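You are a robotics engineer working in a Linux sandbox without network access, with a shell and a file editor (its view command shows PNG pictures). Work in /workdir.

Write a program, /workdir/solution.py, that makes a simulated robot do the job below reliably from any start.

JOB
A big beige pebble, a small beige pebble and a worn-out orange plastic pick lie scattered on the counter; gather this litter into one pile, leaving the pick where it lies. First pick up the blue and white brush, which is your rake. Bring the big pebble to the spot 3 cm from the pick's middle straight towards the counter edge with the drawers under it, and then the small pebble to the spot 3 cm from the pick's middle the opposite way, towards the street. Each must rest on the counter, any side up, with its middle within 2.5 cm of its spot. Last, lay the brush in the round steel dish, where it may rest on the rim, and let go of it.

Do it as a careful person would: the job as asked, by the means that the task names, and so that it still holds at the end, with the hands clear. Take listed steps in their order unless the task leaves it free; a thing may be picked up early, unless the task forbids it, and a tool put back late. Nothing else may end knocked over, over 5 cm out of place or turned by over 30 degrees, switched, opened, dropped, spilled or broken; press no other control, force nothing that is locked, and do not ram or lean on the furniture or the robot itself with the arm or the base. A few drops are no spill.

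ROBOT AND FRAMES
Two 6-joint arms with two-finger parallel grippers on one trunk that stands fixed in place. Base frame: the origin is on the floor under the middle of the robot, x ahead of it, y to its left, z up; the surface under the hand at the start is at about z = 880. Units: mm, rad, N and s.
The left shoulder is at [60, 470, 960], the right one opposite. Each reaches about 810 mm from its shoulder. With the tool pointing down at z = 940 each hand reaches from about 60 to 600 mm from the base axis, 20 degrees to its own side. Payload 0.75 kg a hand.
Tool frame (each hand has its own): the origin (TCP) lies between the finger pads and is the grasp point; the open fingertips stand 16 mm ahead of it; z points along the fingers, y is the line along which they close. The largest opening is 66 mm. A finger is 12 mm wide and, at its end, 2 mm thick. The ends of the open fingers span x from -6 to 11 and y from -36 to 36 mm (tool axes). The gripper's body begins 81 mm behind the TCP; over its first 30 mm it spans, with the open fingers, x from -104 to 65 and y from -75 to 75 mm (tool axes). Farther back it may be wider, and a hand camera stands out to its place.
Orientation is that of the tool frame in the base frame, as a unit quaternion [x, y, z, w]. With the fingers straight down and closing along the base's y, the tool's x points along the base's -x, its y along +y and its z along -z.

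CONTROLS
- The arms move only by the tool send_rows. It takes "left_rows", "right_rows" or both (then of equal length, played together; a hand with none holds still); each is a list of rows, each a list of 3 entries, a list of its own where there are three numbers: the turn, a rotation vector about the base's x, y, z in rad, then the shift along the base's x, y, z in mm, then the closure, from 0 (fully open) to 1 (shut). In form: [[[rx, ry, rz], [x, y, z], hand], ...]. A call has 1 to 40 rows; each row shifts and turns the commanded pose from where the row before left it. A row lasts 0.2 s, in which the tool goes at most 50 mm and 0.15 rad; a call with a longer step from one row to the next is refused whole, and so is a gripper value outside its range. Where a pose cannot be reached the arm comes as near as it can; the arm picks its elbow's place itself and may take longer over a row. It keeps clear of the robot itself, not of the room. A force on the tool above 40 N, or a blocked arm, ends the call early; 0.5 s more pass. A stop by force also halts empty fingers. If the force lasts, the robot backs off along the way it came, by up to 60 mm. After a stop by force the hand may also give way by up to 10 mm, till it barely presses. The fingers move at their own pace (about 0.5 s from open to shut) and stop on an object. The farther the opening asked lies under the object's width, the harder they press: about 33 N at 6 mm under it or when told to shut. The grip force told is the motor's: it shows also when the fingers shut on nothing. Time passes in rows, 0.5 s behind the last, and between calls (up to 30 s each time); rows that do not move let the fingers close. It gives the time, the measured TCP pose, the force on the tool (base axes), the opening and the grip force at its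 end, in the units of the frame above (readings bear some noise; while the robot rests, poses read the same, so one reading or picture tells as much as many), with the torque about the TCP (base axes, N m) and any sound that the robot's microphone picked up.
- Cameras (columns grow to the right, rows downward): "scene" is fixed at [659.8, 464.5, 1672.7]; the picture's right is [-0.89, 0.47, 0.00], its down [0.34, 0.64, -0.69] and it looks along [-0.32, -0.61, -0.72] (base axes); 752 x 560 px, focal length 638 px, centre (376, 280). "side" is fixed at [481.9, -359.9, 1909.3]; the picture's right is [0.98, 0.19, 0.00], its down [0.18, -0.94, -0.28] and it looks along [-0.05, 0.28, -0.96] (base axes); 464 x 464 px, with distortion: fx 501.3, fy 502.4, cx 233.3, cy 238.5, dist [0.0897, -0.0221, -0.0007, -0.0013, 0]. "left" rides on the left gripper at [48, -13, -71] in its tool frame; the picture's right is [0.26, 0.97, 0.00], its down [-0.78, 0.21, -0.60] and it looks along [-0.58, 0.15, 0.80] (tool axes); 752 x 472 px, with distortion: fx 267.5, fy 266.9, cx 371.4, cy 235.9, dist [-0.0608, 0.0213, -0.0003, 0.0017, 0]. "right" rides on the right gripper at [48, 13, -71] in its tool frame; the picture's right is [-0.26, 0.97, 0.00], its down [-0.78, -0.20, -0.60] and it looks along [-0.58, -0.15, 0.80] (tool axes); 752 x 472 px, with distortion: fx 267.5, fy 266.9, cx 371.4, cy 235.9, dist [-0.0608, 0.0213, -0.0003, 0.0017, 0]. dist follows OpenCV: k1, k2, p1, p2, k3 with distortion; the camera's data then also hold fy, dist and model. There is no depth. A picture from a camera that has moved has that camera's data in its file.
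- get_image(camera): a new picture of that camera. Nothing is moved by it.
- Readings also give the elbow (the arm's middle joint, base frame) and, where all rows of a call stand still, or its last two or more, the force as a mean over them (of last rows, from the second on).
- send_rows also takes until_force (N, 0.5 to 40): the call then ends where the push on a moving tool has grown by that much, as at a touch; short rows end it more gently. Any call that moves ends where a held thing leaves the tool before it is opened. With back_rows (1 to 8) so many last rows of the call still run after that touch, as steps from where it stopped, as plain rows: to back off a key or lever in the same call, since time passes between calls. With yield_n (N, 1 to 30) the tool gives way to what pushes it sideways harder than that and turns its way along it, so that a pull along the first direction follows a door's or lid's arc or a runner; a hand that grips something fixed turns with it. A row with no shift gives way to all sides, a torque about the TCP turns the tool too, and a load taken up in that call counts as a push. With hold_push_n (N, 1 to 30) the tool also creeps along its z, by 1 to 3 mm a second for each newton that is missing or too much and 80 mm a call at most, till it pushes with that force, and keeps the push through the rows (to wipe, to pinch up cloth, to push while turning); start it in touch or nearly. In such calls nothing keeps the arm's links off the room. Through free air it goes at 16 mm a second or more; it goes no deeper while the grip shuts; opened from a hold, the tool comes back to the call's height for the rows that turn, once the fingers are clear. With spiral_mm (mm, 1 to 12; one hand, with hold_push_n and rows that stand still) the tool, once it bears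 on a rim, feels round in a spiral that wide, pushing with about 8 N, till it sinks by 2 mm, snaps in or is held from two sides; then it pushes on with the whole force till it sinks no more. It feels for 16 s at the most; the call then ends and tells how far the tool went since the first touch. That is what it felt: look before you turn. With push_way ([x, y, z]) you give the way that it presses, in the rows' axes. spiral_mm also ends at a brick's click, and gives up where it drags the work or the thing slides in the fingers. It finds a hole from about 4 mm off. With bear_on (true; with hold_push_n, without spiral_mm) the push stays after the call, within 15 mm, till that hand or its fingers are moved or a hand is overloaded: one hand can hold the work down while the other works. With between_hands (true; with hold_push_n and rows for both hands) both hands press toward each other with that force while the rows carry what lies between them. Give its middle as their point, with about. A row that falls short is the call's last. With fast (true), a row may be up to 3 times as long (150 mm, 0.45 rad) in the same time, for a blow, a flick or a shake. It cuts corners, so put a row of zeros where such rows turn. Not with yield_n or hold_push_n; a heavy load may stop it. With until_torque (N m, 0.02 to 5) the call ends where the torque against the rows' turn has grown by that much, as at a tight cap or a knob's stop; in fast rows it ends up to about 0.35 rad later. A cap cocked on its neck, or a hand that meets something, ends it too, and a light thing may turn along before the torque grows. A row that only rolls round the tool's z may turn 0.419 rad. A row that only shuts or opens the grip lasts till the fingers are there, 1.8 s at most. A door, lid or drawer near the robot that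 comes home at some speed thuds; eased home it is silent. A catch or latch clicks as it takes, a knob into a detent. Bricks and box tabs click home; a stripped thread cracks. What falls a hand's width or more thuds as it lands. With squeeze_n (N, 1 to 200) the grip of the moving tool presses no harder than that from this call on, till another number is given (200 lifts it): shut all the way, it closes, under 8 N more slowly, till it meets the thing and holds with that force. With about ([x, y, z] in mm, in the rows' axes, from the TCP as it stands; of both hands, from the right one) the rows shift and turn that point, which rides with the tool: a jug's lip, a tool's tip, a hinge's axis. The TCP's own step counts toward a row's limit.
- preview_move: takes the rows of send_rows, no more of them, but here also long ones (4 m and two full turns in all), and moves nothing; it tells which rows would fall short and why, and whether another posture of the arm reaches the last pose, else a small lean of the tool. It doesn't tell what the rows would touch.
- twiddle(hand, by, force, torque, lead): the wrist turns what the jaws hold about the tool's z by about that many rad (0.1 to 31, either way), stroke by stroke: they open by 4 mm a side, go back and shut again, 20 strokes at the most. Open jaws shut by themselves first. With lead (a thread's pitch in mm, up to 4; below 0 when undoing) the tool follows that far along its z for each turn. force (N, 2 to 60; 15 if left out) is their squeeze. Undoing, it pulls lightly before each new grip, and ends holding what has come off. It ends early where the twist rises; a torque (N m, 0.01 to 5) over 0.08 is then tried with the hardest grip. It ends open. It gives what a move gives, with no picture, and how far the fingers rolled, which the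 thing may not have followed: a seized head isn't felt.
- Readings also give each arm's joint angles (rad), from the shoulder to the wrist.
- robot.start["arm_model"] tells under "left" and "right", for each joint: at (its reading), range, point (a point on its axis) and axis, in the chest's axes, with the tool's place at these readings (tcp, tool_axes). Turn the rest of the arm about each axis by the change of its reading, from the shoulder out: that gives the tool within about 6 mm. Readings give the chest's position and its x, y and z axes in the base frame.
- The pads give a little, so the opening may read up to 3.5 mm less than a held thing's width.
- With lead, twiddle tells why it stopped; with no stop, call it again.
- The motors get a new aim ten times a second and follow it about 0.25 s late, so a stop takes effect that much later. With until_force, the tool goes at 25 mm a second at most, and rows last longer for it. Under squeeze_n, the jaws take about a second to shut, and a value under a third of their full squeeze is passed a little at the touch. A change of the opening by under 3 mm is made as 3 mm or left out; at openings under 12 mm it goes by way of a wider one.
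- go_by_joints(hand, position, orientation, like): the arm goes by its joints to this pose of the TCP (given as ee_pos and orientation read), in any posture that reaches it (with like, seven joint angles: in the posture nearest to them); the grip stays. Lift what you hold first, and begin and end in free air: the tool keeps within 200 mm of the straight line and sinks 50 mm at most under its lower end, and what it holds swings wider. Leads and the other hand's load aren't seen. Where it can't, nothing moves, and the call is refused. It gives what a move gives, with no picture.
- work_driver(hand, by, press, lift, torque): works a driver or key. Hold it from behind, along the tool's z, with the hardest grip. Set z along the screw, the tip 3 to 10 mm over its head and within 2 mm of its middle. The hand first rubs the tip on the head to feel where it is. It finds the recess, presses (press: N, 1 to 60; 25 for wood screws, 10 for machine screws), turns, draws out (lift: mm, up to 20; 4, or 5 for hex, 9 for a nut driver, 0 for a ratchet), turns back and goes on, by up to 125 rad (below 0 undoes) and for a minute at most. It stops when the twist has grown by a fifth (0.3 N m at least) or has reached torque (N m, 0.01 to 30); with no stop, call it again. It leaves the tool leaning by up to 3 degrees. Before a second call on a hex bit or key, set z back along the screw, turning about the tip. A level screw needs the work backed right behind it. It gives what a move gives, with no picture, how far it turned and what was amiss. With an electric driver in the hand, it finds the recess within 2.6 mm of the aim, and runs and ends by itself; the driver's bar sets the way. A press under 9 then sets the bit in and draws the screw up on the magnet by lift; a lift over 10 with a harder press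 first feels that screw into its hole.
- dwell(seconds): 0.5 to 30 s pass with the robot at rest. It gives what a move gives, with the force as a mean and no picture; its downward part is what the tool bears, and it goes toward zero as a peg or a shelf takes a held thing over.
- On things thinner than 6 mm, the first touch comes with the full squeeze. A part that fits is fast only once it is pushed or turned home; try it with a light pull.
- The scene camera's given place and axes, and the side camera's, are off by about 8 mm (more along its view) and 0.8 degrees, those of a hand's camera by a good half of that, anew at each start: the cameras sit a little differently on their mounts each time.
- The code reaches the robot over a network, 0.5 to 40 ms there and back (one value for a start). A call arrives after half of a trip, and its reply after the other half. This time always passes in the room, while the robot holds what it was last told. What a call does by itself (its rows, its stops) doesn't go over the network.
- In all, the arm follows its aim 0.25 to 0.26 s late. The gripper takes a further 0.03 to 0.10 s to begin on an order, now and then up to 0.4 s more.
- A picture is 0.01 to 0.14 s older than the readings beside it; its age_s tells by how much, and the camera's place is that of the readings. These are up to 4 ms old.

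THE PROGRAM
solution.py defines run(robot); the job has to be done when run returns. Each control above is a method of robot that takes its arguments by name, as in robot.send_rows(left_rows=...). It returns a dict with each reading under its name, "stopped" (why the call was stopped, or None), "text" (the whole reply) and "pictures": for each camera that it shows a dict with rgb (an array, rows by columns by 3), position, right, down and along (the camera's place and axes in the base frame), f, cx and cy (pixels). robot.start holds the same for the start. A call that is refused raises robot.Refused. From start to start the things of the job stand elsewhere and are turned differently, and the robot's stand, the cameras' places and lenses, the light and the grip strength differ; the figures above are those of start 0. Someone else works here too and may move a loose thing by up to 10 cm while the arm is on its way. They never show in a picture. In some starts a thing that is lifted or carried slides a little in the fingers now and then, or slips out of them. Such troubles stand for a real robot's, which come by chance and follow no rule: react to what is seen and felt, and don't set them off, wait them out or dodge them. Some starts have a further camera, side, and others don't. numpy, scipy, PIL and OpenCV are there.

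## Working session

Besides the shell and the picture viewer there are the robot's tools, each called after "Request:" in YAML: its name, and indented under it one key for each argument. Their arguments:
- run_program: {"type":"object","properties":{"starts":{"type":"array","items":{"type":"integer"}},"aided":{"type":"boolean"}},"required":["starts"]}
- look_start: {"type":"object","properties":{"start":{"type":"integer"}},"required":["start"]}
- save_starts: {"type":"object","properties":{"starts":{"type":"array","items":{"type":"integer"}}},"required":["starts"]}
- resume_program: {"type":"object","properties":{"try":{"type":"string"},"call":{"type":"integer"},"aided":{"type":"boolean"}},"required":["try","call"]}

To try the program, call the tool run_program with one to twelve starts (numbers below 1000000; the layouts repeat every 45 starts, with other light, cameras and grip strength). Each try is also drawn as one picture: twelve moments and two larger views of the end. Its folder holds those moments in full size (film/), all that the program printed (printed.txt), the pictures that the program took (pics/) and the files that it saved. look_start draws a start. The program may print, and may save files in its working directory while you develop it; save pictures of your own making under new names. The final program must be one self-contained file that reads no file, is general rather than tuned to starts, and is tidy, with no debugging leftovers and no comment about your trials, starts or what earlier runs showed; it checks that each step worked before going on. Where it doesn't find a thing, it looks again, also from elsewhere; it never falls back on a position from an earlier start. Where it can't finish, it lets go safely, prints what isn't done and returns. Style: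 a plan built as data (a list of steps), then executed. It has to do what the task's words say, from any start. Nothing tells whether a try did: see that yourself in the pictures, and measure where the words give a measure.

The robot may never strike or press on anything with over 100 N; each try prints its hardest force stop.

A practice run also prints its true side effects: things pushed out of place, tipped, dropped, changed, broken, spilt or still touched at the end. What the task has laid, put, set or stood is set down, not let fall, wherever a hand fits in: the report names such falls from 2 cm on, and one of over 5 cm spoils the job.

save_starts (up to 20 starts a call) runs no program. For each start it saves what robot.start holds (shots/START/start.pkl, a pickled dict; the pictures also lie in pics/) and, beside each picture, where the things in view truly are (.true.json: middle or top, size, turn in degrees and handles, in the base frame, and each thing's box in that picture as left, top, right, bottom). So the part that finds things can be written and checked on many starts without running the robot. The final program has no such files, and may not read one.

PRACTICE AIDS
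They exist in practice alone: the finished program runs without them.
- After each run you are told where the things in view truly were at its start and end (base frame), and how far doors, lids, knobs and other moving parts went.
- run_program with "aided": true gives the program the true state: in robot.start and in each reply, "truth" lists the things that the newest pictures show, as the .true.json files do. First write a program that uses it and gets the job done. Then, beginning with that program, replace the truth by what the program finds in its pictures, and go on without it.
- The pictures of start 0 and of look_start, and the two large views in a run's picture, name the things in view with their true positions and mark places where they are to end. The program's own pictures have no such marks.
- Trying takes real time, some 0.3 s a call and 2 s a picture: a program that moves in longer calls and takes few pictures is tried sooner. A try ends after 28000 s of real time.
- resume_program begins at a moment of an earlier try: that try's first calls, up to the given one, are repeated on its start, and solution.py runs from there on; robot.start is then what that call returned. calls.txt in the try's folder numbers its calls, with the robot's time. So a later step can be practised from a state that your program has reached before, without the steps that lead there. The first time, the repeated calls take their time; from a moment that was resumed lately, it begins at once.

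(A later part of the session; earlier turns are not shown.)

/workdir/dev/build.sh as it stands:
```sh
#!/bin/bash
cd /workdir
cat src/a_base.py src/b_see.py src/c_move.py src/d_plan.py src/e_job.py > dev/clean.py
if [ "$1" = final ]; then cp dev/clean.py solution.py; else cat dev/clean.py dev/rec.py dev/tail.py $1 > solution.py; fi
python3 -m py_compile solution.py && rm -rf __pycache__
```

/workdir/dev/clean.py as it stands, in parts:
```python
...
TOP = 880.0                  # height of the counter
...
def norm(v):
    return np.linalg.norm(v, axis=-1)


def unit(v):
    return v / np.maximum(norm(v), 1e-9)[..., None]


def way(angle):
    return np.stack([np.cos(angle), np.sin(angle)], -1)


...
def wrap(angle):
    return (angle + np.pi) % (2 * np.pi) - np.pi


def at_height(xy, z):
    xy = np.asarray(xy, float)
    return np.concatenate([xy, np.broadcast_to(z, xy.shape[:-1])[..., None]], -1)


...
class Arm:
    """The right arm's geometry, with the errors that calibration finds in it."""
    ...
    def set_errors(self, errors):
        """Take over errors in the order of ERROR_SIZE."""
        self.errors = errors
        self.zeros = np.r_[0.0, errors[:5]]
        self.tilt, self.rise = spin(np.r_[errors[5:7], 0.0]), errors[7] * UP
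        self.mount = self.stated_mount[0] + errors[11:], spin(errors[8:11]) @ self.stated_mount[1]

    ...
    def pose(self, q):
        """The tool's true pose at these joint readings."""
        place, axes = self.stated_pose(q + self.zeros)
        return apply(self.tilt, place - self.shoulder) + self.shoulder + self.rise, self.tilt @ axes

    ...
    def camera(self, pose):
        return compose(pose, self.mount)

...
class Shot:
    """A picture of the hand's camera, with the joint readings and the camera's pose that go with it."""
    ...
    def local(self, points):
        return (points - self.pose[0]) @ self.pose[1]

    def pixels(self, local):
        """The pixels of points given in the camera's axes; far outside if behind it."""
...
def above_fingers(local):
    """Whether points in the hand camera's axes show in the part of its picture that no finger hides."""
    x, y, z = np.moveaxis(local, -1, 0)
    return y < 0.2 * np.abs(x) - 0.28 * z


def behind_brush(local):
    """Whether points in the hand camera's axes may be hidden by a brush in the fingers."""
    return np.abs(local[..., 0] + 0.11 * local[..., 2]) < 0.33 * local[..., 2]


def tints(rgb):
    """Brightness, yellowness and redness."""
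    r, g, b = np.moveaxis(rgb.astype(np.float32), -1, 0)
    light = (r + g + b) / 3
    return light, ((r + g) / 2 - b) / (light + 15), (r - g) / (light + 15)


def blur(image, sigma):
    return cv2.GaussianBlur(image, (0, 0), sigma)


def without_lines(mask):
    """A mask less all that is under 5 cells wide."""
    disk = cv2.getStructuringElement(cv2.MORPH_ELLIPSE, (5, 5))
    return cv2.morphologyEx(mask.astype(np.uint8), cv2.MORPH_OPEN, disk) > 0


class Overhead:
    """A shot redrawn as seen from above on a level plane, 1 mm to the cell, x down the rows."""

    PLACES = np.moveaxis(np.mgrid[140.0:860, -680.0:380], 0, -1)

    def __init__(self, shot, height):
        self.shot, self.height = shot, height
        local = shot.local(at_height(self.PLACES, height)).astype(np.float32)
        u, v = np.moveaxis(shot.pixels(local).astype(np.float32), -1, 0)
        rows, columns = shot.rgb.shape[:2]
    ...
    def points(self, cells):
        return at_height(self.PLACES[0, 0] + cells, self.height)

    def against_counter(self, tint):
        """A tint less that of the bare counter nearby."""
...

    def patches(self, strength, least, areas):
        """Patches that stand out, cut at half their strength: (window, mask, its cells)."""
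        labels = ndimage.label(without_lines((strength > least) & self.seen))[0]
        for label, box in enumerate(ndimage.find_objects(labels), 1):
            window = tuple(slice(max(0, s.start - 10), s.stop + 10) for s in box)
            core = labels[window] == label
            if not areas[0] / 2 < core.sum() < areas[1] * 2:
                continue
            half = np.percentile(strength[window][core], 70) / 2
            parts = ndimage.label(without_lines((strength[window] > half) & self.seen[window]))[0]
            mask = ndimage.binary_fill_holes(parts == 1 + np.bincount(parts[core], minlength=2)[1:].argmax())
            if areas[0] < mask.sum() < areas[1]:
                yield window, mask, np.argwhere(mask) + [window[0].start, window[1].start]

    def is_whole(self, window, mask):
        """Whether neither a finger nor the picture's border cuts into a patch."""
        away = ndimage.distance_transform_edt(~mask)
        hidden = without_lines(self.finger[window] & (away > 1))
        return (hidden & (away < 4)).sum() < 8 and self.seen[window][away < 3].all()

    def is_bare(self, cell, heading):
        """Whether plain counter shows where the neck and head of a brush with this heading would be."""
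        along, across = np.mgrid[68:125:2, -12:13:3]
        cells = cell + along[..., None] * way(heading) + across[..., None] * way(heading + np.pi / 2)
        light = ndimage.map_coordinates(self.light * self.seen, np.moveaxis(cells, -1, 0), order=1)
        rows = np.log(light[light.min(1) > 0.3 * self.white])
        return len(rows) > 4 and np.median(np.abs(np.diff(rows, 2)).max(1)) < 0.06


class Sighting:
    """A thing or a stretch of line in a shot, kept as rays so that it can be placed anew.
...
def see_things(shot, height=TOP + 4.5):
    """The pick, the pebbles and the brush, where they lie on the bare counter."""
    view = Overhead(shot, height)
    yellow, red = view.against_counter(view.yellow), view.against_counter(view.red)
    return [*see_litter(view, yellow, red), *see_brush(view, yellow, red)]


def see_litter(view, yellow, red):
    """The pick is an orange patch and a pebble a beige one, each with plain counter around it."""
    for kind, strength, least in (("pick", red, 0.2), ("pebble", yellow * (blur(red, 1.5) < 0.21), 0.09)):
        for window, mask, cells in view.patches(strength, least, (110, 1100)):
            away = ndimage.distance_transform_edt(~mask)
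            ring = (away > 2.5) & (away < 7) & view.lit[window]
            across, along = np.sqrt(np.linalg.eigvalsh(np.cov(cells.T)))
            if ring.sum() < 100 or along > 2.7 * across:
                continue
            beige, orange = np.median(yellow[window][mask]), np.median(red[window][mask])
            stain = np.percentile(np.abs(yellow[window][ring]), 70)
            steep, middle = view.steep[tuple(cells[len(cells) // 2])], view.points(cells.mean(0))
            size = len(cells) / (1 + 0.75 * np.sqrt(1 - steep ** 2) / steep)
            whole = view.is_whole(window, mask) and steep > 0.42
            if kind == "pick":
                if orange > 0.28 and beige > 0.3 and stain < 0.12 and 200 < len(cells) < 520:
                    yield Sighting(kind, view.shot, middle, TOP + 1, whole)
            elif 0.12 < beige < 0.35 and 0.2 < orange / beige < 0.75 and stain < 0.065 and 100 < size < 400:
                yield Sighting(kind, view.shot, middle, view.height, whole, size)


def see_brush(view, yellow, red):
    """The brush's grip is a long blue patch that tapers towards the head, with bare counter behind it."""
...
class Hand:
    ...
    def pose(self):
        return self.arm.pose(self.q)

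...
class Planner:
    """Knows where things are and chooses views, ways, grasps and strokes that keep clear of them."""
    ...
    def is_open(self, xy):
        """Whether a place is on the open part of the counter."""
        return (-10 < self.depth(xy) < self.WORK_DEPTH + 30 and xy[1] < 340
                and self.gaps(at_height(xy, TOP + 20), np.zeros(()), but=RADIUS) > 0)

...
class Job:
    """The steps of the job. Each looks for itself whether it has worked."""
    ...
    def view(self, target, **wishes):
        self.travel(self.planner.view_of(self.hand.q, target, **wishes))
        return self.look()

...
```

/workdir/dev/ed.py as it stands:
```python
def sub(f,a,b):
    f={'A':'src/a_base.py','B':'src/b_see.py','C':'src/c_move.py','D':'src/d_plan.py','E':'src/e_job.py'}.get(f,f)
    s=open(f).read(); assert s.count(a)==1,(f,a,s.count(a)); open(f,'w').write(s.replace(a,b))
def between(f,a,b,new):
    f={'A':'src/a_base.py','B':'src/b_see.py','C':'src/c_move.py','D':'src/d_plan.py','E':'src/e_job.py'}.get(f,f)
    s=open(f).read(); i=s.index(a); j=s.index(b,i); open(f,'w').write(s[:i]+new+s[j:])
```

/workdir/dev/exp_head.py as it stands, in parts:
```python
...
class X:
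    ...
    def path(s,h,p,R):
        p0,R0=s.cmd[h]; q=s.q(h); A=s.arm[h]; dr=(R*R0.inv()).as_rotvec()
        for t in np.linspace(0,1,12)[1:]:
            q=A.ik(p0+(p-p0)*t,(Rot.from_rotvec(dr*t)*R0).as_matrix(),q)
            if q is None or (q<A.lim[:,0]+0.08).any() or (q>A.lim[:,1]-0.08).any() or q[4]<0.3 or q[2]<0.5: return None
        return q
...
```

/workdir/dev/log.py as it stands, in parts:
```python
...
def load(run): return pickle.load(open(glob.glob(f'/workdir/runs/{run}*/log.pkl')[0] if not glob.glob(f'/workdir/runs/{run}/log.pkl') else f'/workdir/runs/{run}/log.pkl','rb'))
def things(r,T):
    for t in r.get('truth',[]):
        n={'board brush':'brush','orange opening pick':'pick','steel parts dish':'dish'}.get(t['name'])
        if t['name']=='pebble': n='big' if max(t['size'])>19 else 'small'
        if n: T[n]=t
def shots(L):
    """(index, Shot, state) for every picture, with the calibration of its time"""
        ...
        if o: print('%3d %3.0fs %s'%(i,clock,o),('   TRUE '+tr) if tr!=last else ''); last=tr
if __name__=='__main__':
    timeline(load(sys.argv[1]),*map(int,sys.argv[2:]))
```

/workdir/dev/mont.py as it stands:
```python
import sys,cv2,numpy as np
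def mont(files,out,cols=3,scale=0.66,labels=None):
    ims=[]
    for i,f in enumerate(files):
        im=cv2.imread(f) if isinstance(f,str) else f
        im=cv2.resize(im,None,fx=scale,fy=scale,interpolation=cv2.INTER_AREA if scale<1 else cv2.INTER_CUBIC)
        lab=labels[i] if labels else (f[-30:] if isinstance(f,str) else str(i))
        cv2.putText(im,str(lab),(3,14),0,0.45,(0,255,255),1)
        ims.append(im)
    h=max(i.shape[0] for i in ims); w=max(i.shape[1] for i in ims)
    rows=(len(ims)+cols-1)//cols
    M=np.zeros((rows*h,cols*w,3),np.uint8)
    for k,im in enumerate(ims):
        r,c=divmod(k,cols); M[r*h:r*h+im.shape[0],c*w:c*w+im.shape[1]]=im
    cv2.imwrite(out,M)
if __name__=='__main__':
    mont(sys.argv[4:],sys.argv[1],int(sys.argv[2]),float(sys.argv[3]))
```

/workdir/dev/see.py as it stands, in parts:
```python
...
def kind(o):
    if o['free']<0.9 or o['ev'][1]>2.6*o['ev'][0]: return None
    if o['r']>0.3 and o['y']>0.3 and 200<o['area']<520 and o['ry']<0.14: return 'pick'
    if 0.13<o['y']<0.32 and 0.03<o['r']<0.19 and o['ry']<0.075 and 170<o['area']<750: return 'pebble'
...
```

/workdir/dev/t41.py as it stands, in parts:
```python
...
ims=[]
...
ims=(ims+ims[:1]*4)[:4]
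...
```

View /workdir/view/a.png

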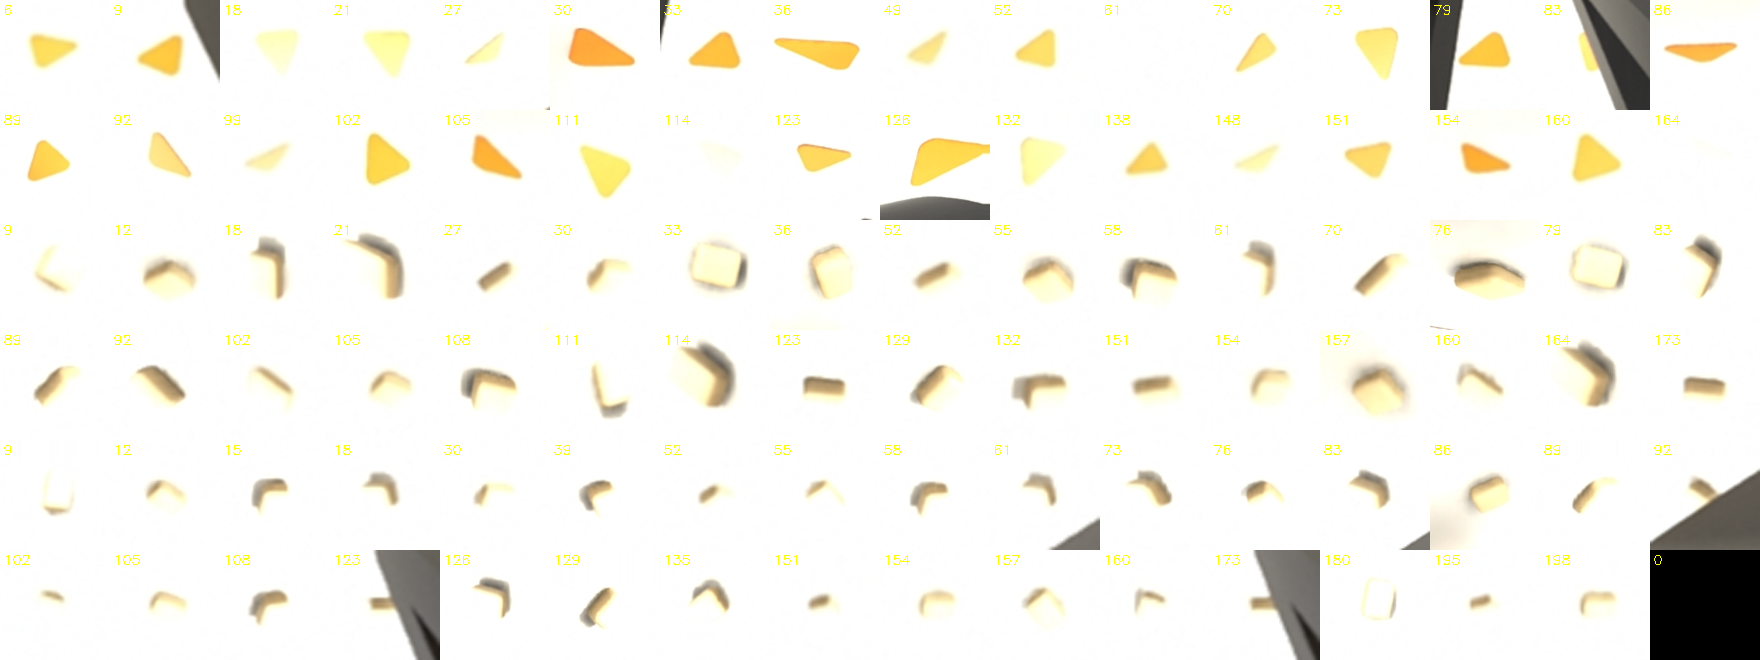

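```bash
cd /workdir; nproc; free -g | head -2; df -h . | tail -1; cp -r src src_v3; cat > dev/mkset.py <<'E'
exec(open('dev/log.py').read().split("if __name__")[0])
import os
rng=np.random.default_rng(0); out=[]
for d in sorted(glob.glob('runs/01[1-9]_*/log.pkl')+glob.glob('runs/020_*/log.pkl')):
    run=d.split('/')[1]; L=load(run)
    if 'truth' not in L[0][2]: continue
    try: SH=shots(L)
    except Exception as e: print(run,e); continue
    if not SH or SH[-1][2] is None or 'errors' not in SH[-1][2]: continue
    fin=SH[-1][2]; arm=Arm(L[0][2]); arm.set_errors(fin['errors'])
    T={}; truth={}
    for i,(n,k,r) in enumerate(L):
        things(r,T); truth[i]={a:dict(b) for a,b in T.items()}
    idx=list(range(min(18,len(SH))))+sorted(rng.permutation(np.arange(18,len(SH)))[:8])
    if '240' in run: idx=range(len(SH))
    for j in idx:
        i,s,st=SH[j]
        if st is None: continue
        out.append(dict(run=run,i=i,j=j,png=L[i][2]['pictures']['right']['png'],focal=s.focal,centre=s.centre,lens=s.lens,joints=s.joints,pose=arm.camera(arm.pose(s.joints)),
            truth=truth[i],edge=fin['edge'],grip=st['grip'],dish=fin['places'].get('dish')))
    print(run,len(out),end='; ')
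pickle.dump(out,open('dev/set.pkl','wb'))
E
time python3 dev/mkset.py; ls -la dev/set.pkl
```

```text
2
               total        used        free      shared  buff/cache   available
Mem:               3           0           3           0           0           3
/dev/vda        252G  6.6G   75G   9% /
011_start49 12; 011_start51 28; 011_start52 54; 011_start55 79; 011_start56 105; 011_start57 131; 011_start58 157; 011_start59 183; 011_start60 209; 011_start63 235; 011_start64 250; 012_start12 276; 012_start29 302; 012_start33 328; 012_start35 354; 012_start42 380; 012_start44 406; 012_start49 432; 012_start51 458; 012_start55 484; 012_start61 510; 012_start64 536; 012_start7 562; 013_start28 588; 013_start36 614; 013_start38 640; 014_start13 666; 014_start15 692; 015_start0 718; 015_start14 744; 015_start18 770; 015_start21 796; 015_start22 822; 015_start24 848; 015_start25 874; 015_start27 900; 015_start30 926; 015_start31 952; 015_start32 978; 015_start34 1004; 017_start14 1030; 017_start3 1056; 017_start34 1082; 018_start14 1108; 018_start3 1134; 018_start34 1160; 019_start3 1186; 019_start34 1212; 020_start229 1238; 020_start231 1264; 020_start235 1290; 020_start236 1316; 020_start237 1342; 020_start238 1368; 020_start240 1430; 020_start241 1456; 020_start244 1482; 020_start248 1508; -rw-r--r-- 1 agent agent 670096457 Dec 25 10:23 dev/set.pkl
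real	0m26.974s
user	0m23.929s
sys	0m2.771s
```

```bash
cd /workdir; python3 - <<'E'
import pickle,os
S=pickle.load(open('dev/set.pkl','rb')); os.makedirs('dev/set',exist_ok=True)
runs={}
for s in S: runs.setdefault(s['run'],[]).append(s)
for r,v in runs.items(): pickle.dump(v,open(f'dev/set/{r}.pkl','wb'))
os.remove('dev/set.pkl')
E
cat > dev/h.py <<'E'
import os; os.environ['OMP_NUM_THREADS']='1'; os.environ['OPENBLAS_NUM_THREADS']='1'
exec(open('dev/log.py').read().split("if __name__")[0])
cv2.setNumThreads(1)
def items(run): return pickle.load(open(f'dev/set/{run}.pkl','rb'))
ALL=sorted(os.path.basename(f)[:-4] for f in glob.glob('dev/set/*.pkl'))
def level(V):
    v=[]
    for d in V[:8]:
        s=mkshot(d); P=at_height(np.stack(np.meshgrid(d['edge'][0]+np.arange(30,240,10.),np.arange(-400,200,10.)),-1).reshape(-1,2),TOP)
        loc=s.local(P); uv=s.pixels(loc); ok=above_fingers(loc)&(uv>2).all(1)&(uv<[750,470]).all(1)
        v+=list(s.rgb[uv[ok,1].astype(int),uv[ok,0].astype(int)].mean(1))
    return np.median(v)
def mkshot(d,gain=1.0):
    s=Shot.__new__(Shot); s.rgb=cv2.imdecode(d['png'],1)
    if gain!=1: s.rgb=np.clip(s.rgb*np.float32(gain),0,255).round().astype(np.uint8)
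    s.focal,s.centre,s.lens,s.joints,s.pose=d['focal'],d['centre'],d['lens'],d['joints'],d['pose']
    return s
def planner_of(d):
    p=Planner(None); p.edge=d['edge']
    if d['dish'] is not None: p.places['dish']=d['dish']
    return p
E
cat > dev/t46.py <<'E'
exec(open('dev/h.py').read())
from multiprocessing import Pool
def one(a):
    run,lev=a; V=items(run); g=1.0 if lev==0 or '240' in run else lev/level(V); out=[]
    for d in V:
        s=mkshot(d,g); p=planner_of(d); S=[x for x in see_things(s) if p.is_open(x.xy) and not (d['grip'] and behind_brush(x.rays))]
        vis={}
        for n in('big','small','pick','brush'):
            if n not in d['truth'] or (n=='brush' and d['grip']): continue
            t=d['truth'][n]; c=np.array(t['centre'][:2],float)
            if n=='brush': c=c-33*way(np.radians(t['yaw']))
            loc=s.local(at_height(c,TOP+4)); uv=s.pixels(loc)
            v=bool(above_fingers(loc) and (uv>25).all() and uv[0]<727 and (s.pose[0][2]-TOP)/norm(loc)>0.5 and not(d['grip'] and behind_brush(loc)) and norm(loc)<420)
            vis[n]=(c,v,norm(loc),t['yaw'])
        out.append(dict(run=run,i=d['i'],j=d['j'],vis=vis,cam=s.pose[0],S=[(x.kind,x.xy,x.whole,x.size,x.heading) for x in S]))
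    return out
def report(R,tag):
    KIND=Job.KIND; st={n:[0,0,0,[],[]] for n in KIND}; fp=[]; flips=[]; sizes={}
    for run in sorted({r['run'] for r in R}):
        Q=[r for r in R if r['run']==run]
        offs=[x[1]-r['vis']['pick'][0] for r in Q for x in r['S'] if x[0]=='pick' and 'pick' in r['vis'] and norm(x[1]-r['vis']['pick'][0])<15]
        off=np.median(offs,0) if offs else np.zeros(2)
        sz={'big':[],'small':[]}
        for r in Q:
            used=set()
            for n,(c,v,dist,yaw) in r['vis'].items():
                m=[k for k,x in enumerate(r['S']) if x[0]==KIND[n] and norm(x[1]-off-c)<(25 if n=='brush' else 16)]; used|=set(m)
                w=[r['S'][k] for k in m if r['S'][k][2]]
                if v: st[n][0]+=1; st[n][1]+=bool(m); st[n][2]+=bool(w)
                for x in w:
                    st[n][3].append(norm(x[1]-off-c)); st[n][4].append((x[1]-off-c)@unit(c-r['cam'][:2]))
                    if n in sz and r['j']<18: sz[n].append(x[3])
                    if n=='brush' and abs(wrap(x[4]-np.radians(yaw)))>1: flips.append((run,r['i']))
            fp+=[(run,r['i'],x[0],x[1].round(),x[2]) for k,x in enumerate(r['S']) if k not in used and (x[0]!='brush' or 'brush' in r['vis'])]
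        sizes[run]=(len(sz['big']),len(sz['small']),np.median(sz['big'])/np.median(sz['small']) if sz['big'] and sz['small'] else 0)
    print(tag,' | '.join('%s n%d any %.2f whole %.2f err %.1f/%.1f bias %.1f'%(n,a,b/max(a,1),c/max(a,1),np.median(e or [0]),np.percentile(e or [0],95),np.mean(f or [0])) for n,(a,b,c,e,f) in st.items()))
    print('   ratio low',sorted((round(float(v[2]),2),v[0],v[1],k[4:]) for k,v in sizes.items())[:5],'flips',len(flips),flips[:4])
    print('   false',len(fp),'whole',sum(f[4] for f in fp),[f[:4] for f in fp if f[4]][:6])
if __name__=='__main__':
    step=int(sys.argv[1]); runs=[r for r in ALL if '240' not in r and r>'012'][::step]
    with Pool(2) as P:
        for lev in sys.argv[2:]:
            if lev=='r': report(one(('020_start240',0)),'real240'); continue
            R=sum(P.map(one,[(r,int(lev)) for r in runs],1),[]); report(R,lev); pickle.dump(R,open(f'dev/res{lev}.pkl','wb'))
E
dev/build.sh; time python3 dev/t46.py 3 r 0 250 290
```

```text
real240 big n24 any 0.79 whole 0.79 err 4.8/6.9 bias -4.6 | small n18 any 0.00 whole 0.00 err 0.0/0.0 bias 0.0 | pick n24 any 0.21 whole 0.21 err 1.4/1.8 bias 0.1 | brush n16 any 1.00 whole 1.00 err 5.1/7.5 bias -2.1
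   ratio low [(0.0, 8, 0, 'start240')] flips 1 [('020_start240', 180)]
   false 4 whole 1 [('020_start240', 6, 'pebble', array([ 279., -237.]))]
0 big n126 any 0.97 whole 0.95 err 2.8/5.5 bias 0.3 | small n121 any 0.99 whole 0.99 err 2.6/6.0 bias -1.0 | pick n118 any 0.95 whole 0.93 err 0.6/4.3 bias -0.3 | brush n99 any 0.86 whole 0.83 err 3.8/9.0 bias 0.9
   ratio low [(1.48, 8, 9, 'start32'), (1.51, 6, 5, 'start34'), (1.54, 9, 10, 'start13'), (1.57, 6, 8, 'start3'), (1.57, 9, 9, 'start27')] flips 1 [('012_start12', 40)]
   false 4 whole 0 []
250 big n126 any 0.81 whole 0.79 err 3.0/6.0 bias 0.0 | small n121 any 0.89 whole 0.89 err 3.4/6.6 bias -1.4 | pick n118 any 0.91 whole 0.89 err 0.7/4.4 bias -0.5 | brush n99 any 0.86 whole 0.83 err 3.7/9.0 bias 0.8
   ratio low [(1.3, 2, 7, 'start235'), (1.42, 7, 6, 'start28'), (1.45, 6, 9, 'start13'), (1.49, 6, 9, 'start32'), (1.5, 9, 10, 'start238')] flips 1 [('012_start12', 40)]
   false 16 whole 2 [('012_start49', 29, 'pebble', array([ 419., -163.])), ('013_start28', 3, 'pick', array([ 228., -438.]))]
290 big n126 any 0.60 whole 0.58 err 4.0/9.0 bias -2.5 | small n121 any 0.69 whole 0.69 err 3.9/8.0 bias -2.6 | pick n118 any 0.71 whole 0.70 err 0.7/4.0 bias -0.3 | brush n99 any 0.86 whole 0.83 err 3.5/9.0 bias 0.9
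   ratio low [(0.59, 4, 1, 'start28'), (0.87, 7, 3, 'start248'), (0.9, 7, 5, 'start238'), (1.0, 6, 9, 'start32'), (1.11, 6, 9, 'start13')] flips 2 [('012_start12', 40), ('020_start248', 24)]
   false 22 whole 9 [('012_start49', 12, 'pebble', array([413., 129.])), ('012_start49', 50, 'pebble', array([549., -20.])), ('012_start61', 27, 'pebble', array([ 282., -208.])), ('013_start28', 6, 'pebble', array([ 315., -271.])), ('015_start14', 36, 'pebble', array([450.,  -8.])), ('015_start14', 39, 'pebble', array([449.,  -7.]))]
real	1m23.766s
user	2m16.957s
sys	0m18.734s
```

```bash
cd /workdir; cat > dev/t47.py <<'E'
exec(open('dev/h.py').read())
def ch(px):
    px=px.astype(float); l=px.mean(1)+1e-6
    return np.array([np.median(((px[:,0]+px[:,1])/2-px[:,2])/l),np.median((px[:,0]-px[:,1])/l)]) if len(px)>50 else np.full(2,np.nan)
E=[];C=[];LV=[]
for run in ALL[::2]+['020_start240']:
    V=items(run); lv=level(V); g=1 if '240' in run else 330/lv; LV.append(lv)
    for d in V[::3]:
        s=mkshot(d); P=at_height(np.stack(np.meshgrid(d['edge'][0]+np.arange(30,240,5.),np.arange(-400,200,5.)),-1).reshape(-1,2),TOP)
        loc=s.local(P); uv=s.pixels(loc); ok=above_fingers(loc)&(uv>2).all(1)&(uv<[750,470]).all(1)
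        px=s.rgb[uv[ok,1].astype(int),uv[ok,0].astype(int)]; c=ch(px[(px.max(1)<250)&(px.mean(1)>100)])
        im=mkshot(d,g).rgb[::3,::3]; px=im.reshape(-1,3)
        a=ch(px[(px.max(1)<250)&(px.mean(1)>150)])
        f=im[110:].reshape(-1,3); b=ch(f[(f.mean(1)<110)&(f.mean(1)>25)])
        px=im[:70].reshape(-1,3); e=ch(px[(px.max(1)<250)&(px.mean(1)>170)])
        if '240' in run: print(c.round(2)*100,a*100,b*100,e*100)
        else: E.append([a-c,b-c,e-c]); C.append(c)
np.set_printoptions(precision=3)
E=np.array(E); print('cast pct',np.nanpercentile(C,[2,25,50,75,98],axis=0).T); print(np.nanpercentile(E,[5,25,50,75,95],axis=0).transpose(1,2,0)); print(np.sort(LV))
E
python3 dev/t47.py
```

```text
[nan nan] [15.4  6.3] [13.   5.2] [12.8  6.7]
[nan nan] [10.   3.5] [11.8  6.3] [13.1  5.5]
[nan nan] [7.3 3. ] [10.8  5. ] [15.2  5.2]
[nan nan] [22.3 14.1] [11.2  4.8] [26.5 23.2]
[nan nan] [7.8 2.9] [11.3  4.9] [8.  3.2]
[5. 1.] [20.  11.9] [14.8  6.1] [20.4 13.3]
[nan nan] [7.3 2.7] [12.7  5.5] [7.3 2.8]
[nan nan] [12.2  4.6] [11.1  5. ] [12.8  4.6]
[nan nan] [9.  3.1] [13.5  6. ] [23.1 13.9]
[9. 4.] [8.1 2.5] [15.5  7.1] [7.9 2.1]
[-17.  -6.] [13.1  5.5] [17.4  6.7] [12.   4.8]
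[nan nan] [23.3 15.1] [12.9  6. ] [21.5 15.3]
[nan nan] [9.8 3.5] [8.7 4.8] [11.6  4.4]
[nan nan] [9.8 3.6] [11.7  5. ] [14.7  6.7]
[nan nan] [7.7 2.9] [14.8  6.8] [7.5 2.9]
[11.  4.] [10.7  3.7] [8.3 3.7] [12.3  4.7]
[nan nan] [14.7  6.6] [16.2  6.8] [14.1  6. ]
[nan nan] [6.6 2.3] [14.5  6. ] [6.7 2.6]
[6. 1.] [8.1 3.3] [7.8 3.5] [11.8  4.3]
[nan nan] [6.5 2.4] [7.2 3.1] [6.6 2.3]
[nan nan] [22.7 13.6] [16.3  6.8] [22.9 13.9]
[nan nan] [15.4  6.3] [13.   5.2] [12.8  6.7]
[nan nan] [10.   3.5] [11.8  6.3] [13.1  5.5]
[nan nan] [7.3 3. ] [10.8  5. ] [15.2  5.2]
[nan nan] [22.3 14.1] [11.2  4.8] [26.5 23.2]
[nan nan] [7.8 2.9] [11.3  4.9] [8.  3.2]
[5. 1.] [20.  11.9] [14.8  6.1] [20.4 13.3]
[nan nan] [7.3 2.7] [12.7  5.5] [7.3 2.8]
[nan nan] [12.2  4.6] [11.1  5. ] [12.8  4.6]
[nan nan] [9.  3.1] [13.5  6. ] [23.1 13.9]
[9. 4.] [8.1 2.5] [15.5  7.1] [7.9 2.1]
[-17.  -6.] [13.1  5.5] [17.4  6.7] [12.   4.8]
[nan nan] [23.3 15.1] [12.9  6. ] [21.5 15.3]
[nan nan] [9.8 3.5] [8.7 4.8] [11.6  4.4]
[nan nan] [9.8 3.6] [11.7  5. ] [14.7  6.7]
[nan nan] [7.7 2.9] [14.8  6.8] [7.5 2.9]
[11.  4.] [10.7  3.7] [8.3 3.7] [12.3  4.7]
[nan nan] [14.7  6.6] [16.2  6.8] [14.1  6. ]
[nan nan] [6.6 2.3] [14.5  6. ] [6.7 2.6]
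[6. 1.] [8.1 3.3] [7.8 3.5] [11.8  4.3]
[nan nan] [6.5 2.4] [7.2 3.1] [6.6 2.3]
[nan nan] [22.7 13.6] [16.3  6.8] [22.9 13.9]
cast pct [[-0.001  0.051  0.086  0.112  0.153]
 [-0.013  0.028  0.048  0.068  0.091]]
[[[-0.013  0.029  0.043  0.062  0.104]
  [ 0.001  0.014  0.022  0.034  0.067]]

 [[-0.01   0.024  0.05   0.089  0.155]
  [-0.005  0.022  0.037  0.058  0.093]]

 [[ 0.005  0.027  0.045  0.065  0.124]
  [ 0.003  0.016  0.023  0.037  0.13 ]]]
[132.667 147.667 157.    157.333 158.667 159.667 159.667 161.333 163.333 164.667 168.    170.667 174.667 175.    175.333 176.333 177.333 177.333 177.667 179.    179.667 187.667 190.    191.333 191.333 193.    205.333
 207.    255.    255.   ]
```

```bash
cd /workdir; python3 - <<'E'
exec(open('dev/ed.py').read())
sub('B' if False else 'A','x','x') if False else None
print(open('dev/ed.py').read())
E
grep -n "def tints" src/*.py
```

```text
def sub(f,a,b):
    f={'A':'src/a_base.py','B':'src/b_see.py','C':'src/c_move.py','D':'src/d_plan.py','E':'src/e_job.py'}.get(f,f)
    s=open(f).read(); assert s.count(a)==1,(f,a,s.count(a)); open(f,'w').write(s.replace(a,b))
def between(f,a,b,new):
    f={'A':'src/a_base.py','B':'src/b_see.py','C':'src/c_move.py','D':'src/d_plan.py','E':'src/e_job.py'}.get(f,f)
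    s=open(f).read(); i=s.index(a); j=s.index(b,i); open(f,'w').write(s[:i]+new+s[j:])

src/b_see.py:41:def tints(rgb):
```

```bash
cd /workdir; python3 - <<'E'
exec(open('dev/ed.py').read())
between('B','def tints(rgb):','def blur(','''def tints(rgb):
    """Brightness, yellowness and redness. Where glare clips green or red, they are guessed as warm."""
    r, g, b = np.moveaxis(rgb.astype(np.float32), -1, 0)
    g += np.clip((g - 246) / 6, 0, 1) * np.maximum(1.08 * b - g, 0)
    r += np.clip((r - 246) / 6, 0, 1) * np.maximum(g + 0.6 * (g - b) - r, 0)
    light = (r + g + b) / 3
    return light, ((r + g) / 2 - b) / (light + 15), (r - g) / (light + 15)


''')
E
dev/build.sh; time python3 dev/t46.py 3 r 250 290
cat > dev/t48.py <<'E'
exec(open('dev/h.py').read())
run=sys.argv[1]; V=items(run); g=1 if '240' in run else int(sys.argv[3])/level(V); ims=[];lab=[]
for d in V:
    s=mkshot(d,g); t=d['truth'].get(sys.argv[2])
    if t is None: continue
    c=np.array(t['centre'][:2],float)+([-3,3] if '240' in run else 0); loc=s.local(at_height(c,TOP+4)); uv=s.pixels(loc)
    if not(above_fingers(loc) and (uv>25).all() and uv[0]<727 and (s.pose[0][2]-TOP)/norm(loc)>0.5 and norm(loc)<420): continue
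    v=Overhead(s,TOP+4.5); y=v.against_counter(v.yellow); r=v.against_counter(v.red)
    i,j=(c-v.PLACES[0,0]).astype(int); W=np.s_[i-22:i+22,j-22:j+22]
    a=cv2.applyColorMap(np.clip((y[W]+0.1)*500,0,255).astype(np.uint8),cv2.COLORMAP_JET); b=cv2.cvtColor(np.clip(v.light[W]*.9,0,255).astype(np.uint8),cv2.COLOR_GRAY2BGR)
    im=cv2.resize(np.hstack([a,b]),None,fx=3,fy=3,interpolation=cv2.INTER_NEAREST)
    u=unit(s.pose[0][:2]-c); cv2.line(im,(198,66),(int(198+60*u[1]),int(66+60*u[0])),(0,0,255),1)
    S=[x for x in see_litter(v,y,r) if norm(x.xy-c)<16]
    for x in S:
        p=(x.xy-v.PLACES[0,0]-[i-22,j-22]+.5)*3; cv2.circle(im,(int(p[1]+132),int(p[0])),4,(0,160,0) if x.whole else (255,0,0),-1)
    ims.append(im); lab.append('%d %s'%(d['i'],' '.join('%s%d'%(x.kind[:2],x.size) for x in S)))
mont(ims[:30],'view/a.png',6,1,lab)
E
python3 dev/t48.py 020_start240 small
```

```text
real240 big n24 any 0.58 whole 0.58 err 5.2/9.2 bias -4.9 | small n18 any 0.06 whole 0.06 err 5.5/5.5 bias -5.3 | pick n24 any 0.50 whole 0.46 err 0.9/2.6 bias -0.9 | brush n16 any 1.00 whole 1.00 err 4.8/6.6 bias -1.9
   ratio low [(0.0, 6, 0, 'start240')] flips 1 [('020_start240', 180)]
   false 4 whole 4 [('020_start240', 18, 'pebble', array([383., -91.])), ('020_start240', 21, 'pebble', array([382., -91.])), ('020_start240', 49, 'pebble', array([376., -97.])), ('020_start240', 132, 'pebble', array([383., -93.]))]
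250 big n126 any 0.87 whole 0.85 err 3.0/5.9 bias 0.0 | small n121 any 0.90 whole 0.90 err 2.9/6.4 bias -1.3 | pick n118 any 0.90 whole 0.88 err 0.6/4.2 bias -0.4 | brush n99 any 0.86 whole 0.83 err 3.6/8.9 bias 1.0
   ratio low [(1.29, 8, 7, 'start238'), (1.43, 6, 5, 'start34'), (1.5, 8, 9, 'start32'), (1.52, 9, 9, 'start49'), (1.54, 9, 10, 'start13')] flips 1 [('012_start12', 40)]
   false 18 whole 4 [('012_start12', 27, 'pebble', array([416.,  13.])), ('012_start35', 6, 'pebble', array([ 225., -170.])), ('013_start28', 3, 'pick', array([ 228., -438.])), ('020_start248', 27, 'pebble', array([ 387., -266.]))]
290 big n126 any 0.77 whole 0.75 err 3.5/7.9 bias -1.3 | small n121 any 0.67 whole 0.67 err 3.1/6.6 bias -1.8 | pick n118 any 0.75 whole 0.75 err 0.7/4.8 bias -0.3 | brush n99 any 0.86 whole 0.83 err 3.4/9.0 bias 0.9
   ratio low [(0.0, 0, 1, 'start248'), (0.0, 3, 0, 'start12'), (1.11, 6, 5, 'start34'), (1.2, 6, 4, 'start3'), (1.22, 5, 4, 'start3')] flips 1 [('012_start12', 40)]
   false 29 whole 13 [('012_start12', 27, 'pebble', array([416.,  13.])), ('012_start35', 6, 'pebble', array([ 224., -170.])), ('013_start28', 3, 'pick', array([ 227., -438.])), ('015_start14', 6, 'pebble', array([454.,  -5.])), ('015_start14', 36, 'pebble', array([449.,  -9.])), ('015_start14', 39, 'pebble', array([449.,  -6.]))]
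real	0m47.397s
user	1m17.571s
sys	0m10.401s
```

View /workdir/view/a.png

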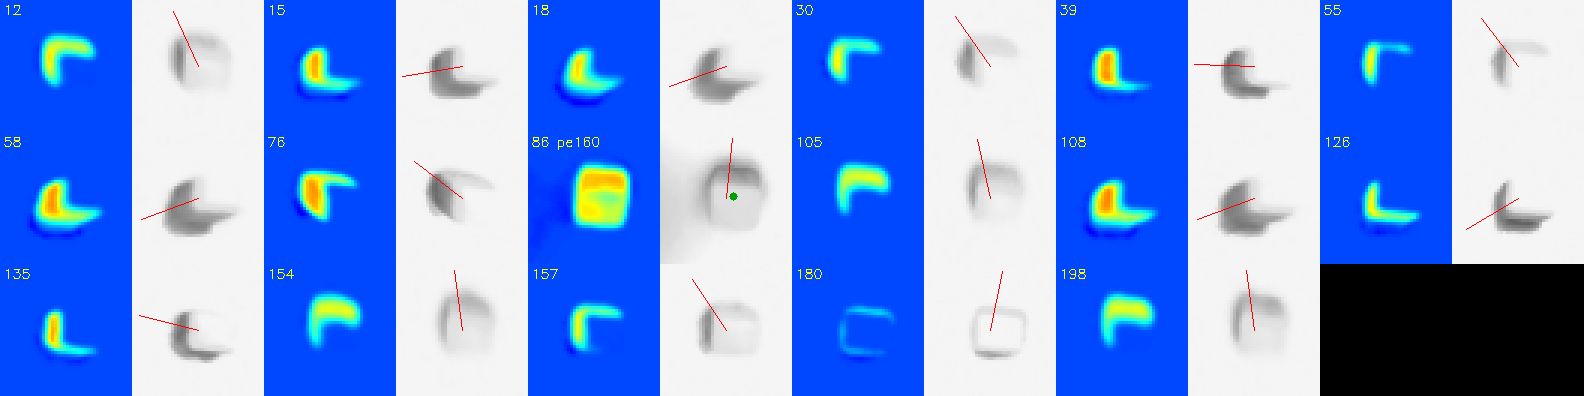

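```bash
cd /workdir; python3 - <<'E'
exec(open('dev/ed.py').read())
sub('B','''    r += np.clip((r - 246) / 6, 0, 1) * np.maximum(g + 0.6 * (g - b) - r, 0)
''','''    warm = g + np.maximum(0.6 * (g - b), 1.6 * (g - b) - 60)
    r += np.clip((r - 246) / 6, 0, 1) * np.maximum(warm - r, 0)
''')
sub('B','''    def patches(self, strength, least, areas):
        """Patches that stand out, cut at half their strength: (window, mask, its cells)."""
        labels = ndimage.label(without_lines((strength > least) & self.seen))[0]
        for label, box in enumerate(ndimage.find_objects(labels), 1):
            window = tuple(slice(max(0, s.start - 10), s.stop + 10) for s in box)
            core = labels[window] == label
            if not areas[0] / 2 < core.sum() < areas[1] * 2:
                continue
            half''','''    def patches(self, strength, least, areas):
        """Patches that stand out, cut at half their strength: (window, mask, its cells)."""
        for window, core, _ in pieces(without_lines((strength > least) & self.seen), areas[0] / 2, areas[1] * 2):
            half''')
sub('B','''class Overhead:
''','''def pieces(mask, least, most):
    """The connected parts of a mask with so many cells: (window, mask, its cells)."""
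    labels = ndimage.label(mask)[0]
    for label, box in enumerate(ndimage.find_objects(labels), 1):
        window = tuple(slice(max(0, s.start - 10), s.stop + 10) for s in box)
        part = labels[window] == label
        if least < part.sum() < most:
            yield window, part, np.argwhere(part) + [window[0].start, window[1].start]


class Overhead:
''')
sub('B','''    def is_bare(self''','''    def is_glaring(self, window, mask):
        """Whether the counter around a patch is clipped to white."""
        away = ndimage.distance_transform_edt(~mask)
        return np.median(self.light[window][(away > 4) & (away < 10)]) > 250

    def is_bare(self''')
sub('B','''    return [*see_litter(view, yellow, red), *see_brush(view, yellow, red)]''',
'''    return [*see_litter(view, yellow, red), *see_glaring_pebbles(view, yellow), *see_brush(view, yellow, red)]''')
sub('B','''                yield Sighting(kind, view.shot, middle, view.height, whole, size)

''','''                if not view.is_glaring(window, mask):
                    yield Sighting(kind, view.shot, middle, view.height, whole, size)


def see_glaring_pebbles(view, yellow):
    """Glare may clip a pebble's top as well, but the circle round its shaded sides still gives its place."""
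    for window, mask, cells in pieces((yellow > 0.06) & view.seen, 30, 700):
        middle, radius = cv2.minEnclosingCircle(cells.astype(np.float32))
        light, beige = view.light[window], np.percentile(yellow[window][mask], 90)
        shade = light[ndimage.binary_dilation(mask, iterations=2)].min() / np.percentile(light[mask], 95)
        if 7 < radius < 17 and 0.13 < beige < 0.4 and shade < 0.88 and view.is_glaring(window, mask):
            steep = view.steep[tuple(cells[len(cells) // 2])]
            whole = view.is_whole(window, mask) and steep > 0.42
            yield Sighting("pebble", view.shot, view.points(middle), view.height, whole, 1.4 * radius ** 2)

''')
E
dev/build.sh; time python3 dev/t46.py 3 r 0 250 290 340
```

```text
real240 big n24 any 0.96 whole 0.96 err 3.5/6.4 bias -2.9 | small n18 any 0.89 whole 0.83 err 5.2/8.5 bias -4.8 | pick n24 any 0.71 whole 0.67 err 1.2/2.5 bias -1.0 | brush n16 any 1.00 whole 1.00 err 4.5/6.3 bias -1.7
   ratio low [(2.09, 11, 5, 'start240')] flips 1 [('020_start240', 180)]
   false 6 whole 3 [('020_start240', 27, 'pebble', array([372., -97.])), ('020_start240', 99, 'pebble', array([373., -97.])), ('020_start240', 132, 'pebble', array([381., -93.]))]
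0 big n126 any 0.96 whole 0.94 err 2.8/5.5 bias 0.3 | small n121 any 0.99 whole 0.99 err 2.6/6.0 bias -1.0 | pick n118 any 0.95 whole 0.93 err 0.6/4.3 bias -0.3 | brush n99 any 0.86 whole 0.83 err 3.8/9.0 bias 0.9
   ratio low [(1.48, 8, 9, 'start32'), (1.51, 6, 5, 'start34'), (1.54, 9, 10, 'start13'), (1.57, 6, 8, 'start3'), (1.57, 9, 9, 'start27')] flips 2 [('012_start12', 40), ('012_start61', 48)]
   false 5 whole 1 [('020_start248', 287, 'pebble', array([558., -16.]))]
250 big n126 any 0.87 whole 0.85 err 3.1/6.2 bias 0.1 | small n121 any 0.99 whole 0.99 err 3.0/7.1 bias -1.3 | pick n118 any 0.92 whole 0.91 err 0.7/4.1 bias -0.4 | brush n99 any 0.86 whole 0.83 err 3.7/8.9 bias 1.0
   ratio low [(1.25, 8, 9, 'start27'), (1.37, 11, 8, 'start14'), (1.38, 7, 7, 'start12'), (1.42, 7, 12, 'start13'), (1.43, 8, 10, 'start49')] flips 1 [('012_start12', 40)]
   false 24 whole 11 [('012_start35', 6, 'pebble', array([ 225., -170.])), ('013_start28', 3, 'pick', array([ 228., -438.])), ('013_start28', 161, 'pebble', array([386.,   5.])), ('015_start14', 36, 'pebble', array([448.,  -8.])), ('015_start14', 39, 'pebble', array([448.,  -6.])), ('015_start14', 106, 'pebble', array([450.,  -1.]))]
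290 big n126 any 0.82 whole 0.80 err 3.4/7.4 bias -1.0 | small n121 any 0.94 whole 0.94 err 4.0/7.8 bias -2.4 | pick n118 any 0.87 whole 0.86 err 0.7/5.0 bias -0.4 | brush n99 any 0.86 whole 0.83 err 3.7/8.9 bias 0.9
   ratio low [(1.1, 6, 8, 'start28'), (1.32, 7, 10, 'start27'), (1.34, 6, 10, 'start13'), (1.38, 9, 8, 'start248'), (1.41, 7, 8, 'start3')] flips 1 [('012_start12', 40)]
   false 33 whole 17 [('012_start12', 27, 'pebble', array([415.,  13.])), ('012_start35', 6, 'pebble', array([ 224., -170.])), ('012_start49', 47, 'pebble', array([ 420., -160.])), ('012_start61', 30, 'pebble', array([451., -85.])), ('013_start28', 3, 'pick', array([ 227., -438.])), ('013_start28', 30, 'pebble', array([395.,   8.]))]
340 big n126 any 0.78 whole 0.76 err 4.3/8.3 bias -2.5 | small n121 any 0.91 whole 0.91 err 4.9/8.7 bias -3.6 | pick n118 any 0.86 whole 0.84 err 0.7/5.0 bias -0.4 | brush n99 any 0.86 whole 0.83 err 3.8/9.3 bias 0.8
   ratio low [(0.0, 0, 8, 'start235'), (0.86, 6, 1, 'start34'), (1.24, 6, 9, 'start13'), (1.3, 8, 8, 'start28'), (1.32, 5, 6, 'start35')] flips 4 [('012_start12', 40), ('012_start12', 108), ('020_start238', 27), ('020_start248', 24)]
   false 36 whole 17 [('012_start12', 27, 'pebble', array([414.,  11.])), ('012_start49', 47, 'pebble', array([ 420., -161.])), ('012_start61', 6, 'pebble', array([ 279., -240.])), ('013_start28', 30, 'pebble', array([394.,   8.])), ('014_start13', 15, 'pebble', array([574.,  92.])), ('014_start13', 15, 'pebble', array([574., 117.]))]
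real	1m43.347s
user	2m58.993s
sys	0m16.603s
```

```bash
cd /workdir; cat > dev/t49.py <<'E'
exec(open('dev/h.py').read())
lev=int(sys.argv[1]); mode=sys.argv[2]; R=pickle.load(open(f'dev/res{lev}.pkl','rb')); ims=[];lab=[]; cache=(None,)
for r in R:
    todo=[]
    if mode=='fp':
        for x in r['S']:
            if x[0]!='brush' and x[2] and not any(Job.KIND[n]==x[0] and norm(x[1]-v[0])<20 for n,v in r['vis'].items()): todo.append(x[1])
    else:
        c,v=r['vis'].get(mode,(0,0))[:2]
        if v and not any(x[0]==Job.KIND[mode] and norm(x[1]-c)<20 for x in r['S']): todo.append(c)
    for c in todo:
        if cache[0]!=r['run']: V=items(r['run']); cache=(r['run'],V,lev/level(V) if lev else 1)
        d=[d for d in cache[1] if d['i']==r['i']][0]; s=mkshot(d,cache[2])
        v=Overhead(s,TOP+4.5); y=v.against_counter(v.yellow)
        i,j=(c-v.PLACES[0,0]).astype(int); W=np.s_[i-25:i+25,j-25:j+25]
        a=cv2.applyColorMap(np.clip((y[W]+0.1)*500,0,255).astype(np.uint8),cv2.COLORMAP_JET)
        uv=s.pixels(s.local(at_height(v.PLACES[W],TOP+4.5))).astype(np.float32); b=cv2.remap(s.rgb,uv[...,0],uv[...,1],1)[...,::-1]
        ims.append(cv2.resize(np.hstack([a,b]),None,fx=2.6,fy=2.6,interpolation=cv2.INTER_NEAREST)); lab.append('%s %d'%(r['run'][9:],r['i']))
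mont(ims[:36],'view/%s.png'%sys.argv[3],6,1,lab)
E
python3 dev/t49.py 290 fp a; python3 dev/t49.py 290 big b; python3 -c "
import cv2,numpy as np
a,b=cv2.imread('view/a.png'),cv2.imread('view/b.png'); cv2.imwrite('view/a.png',np.vstack([a,np.zeros((20,a.shape[1],3),np.uint8),b]))"
```

```text
(no output)
```

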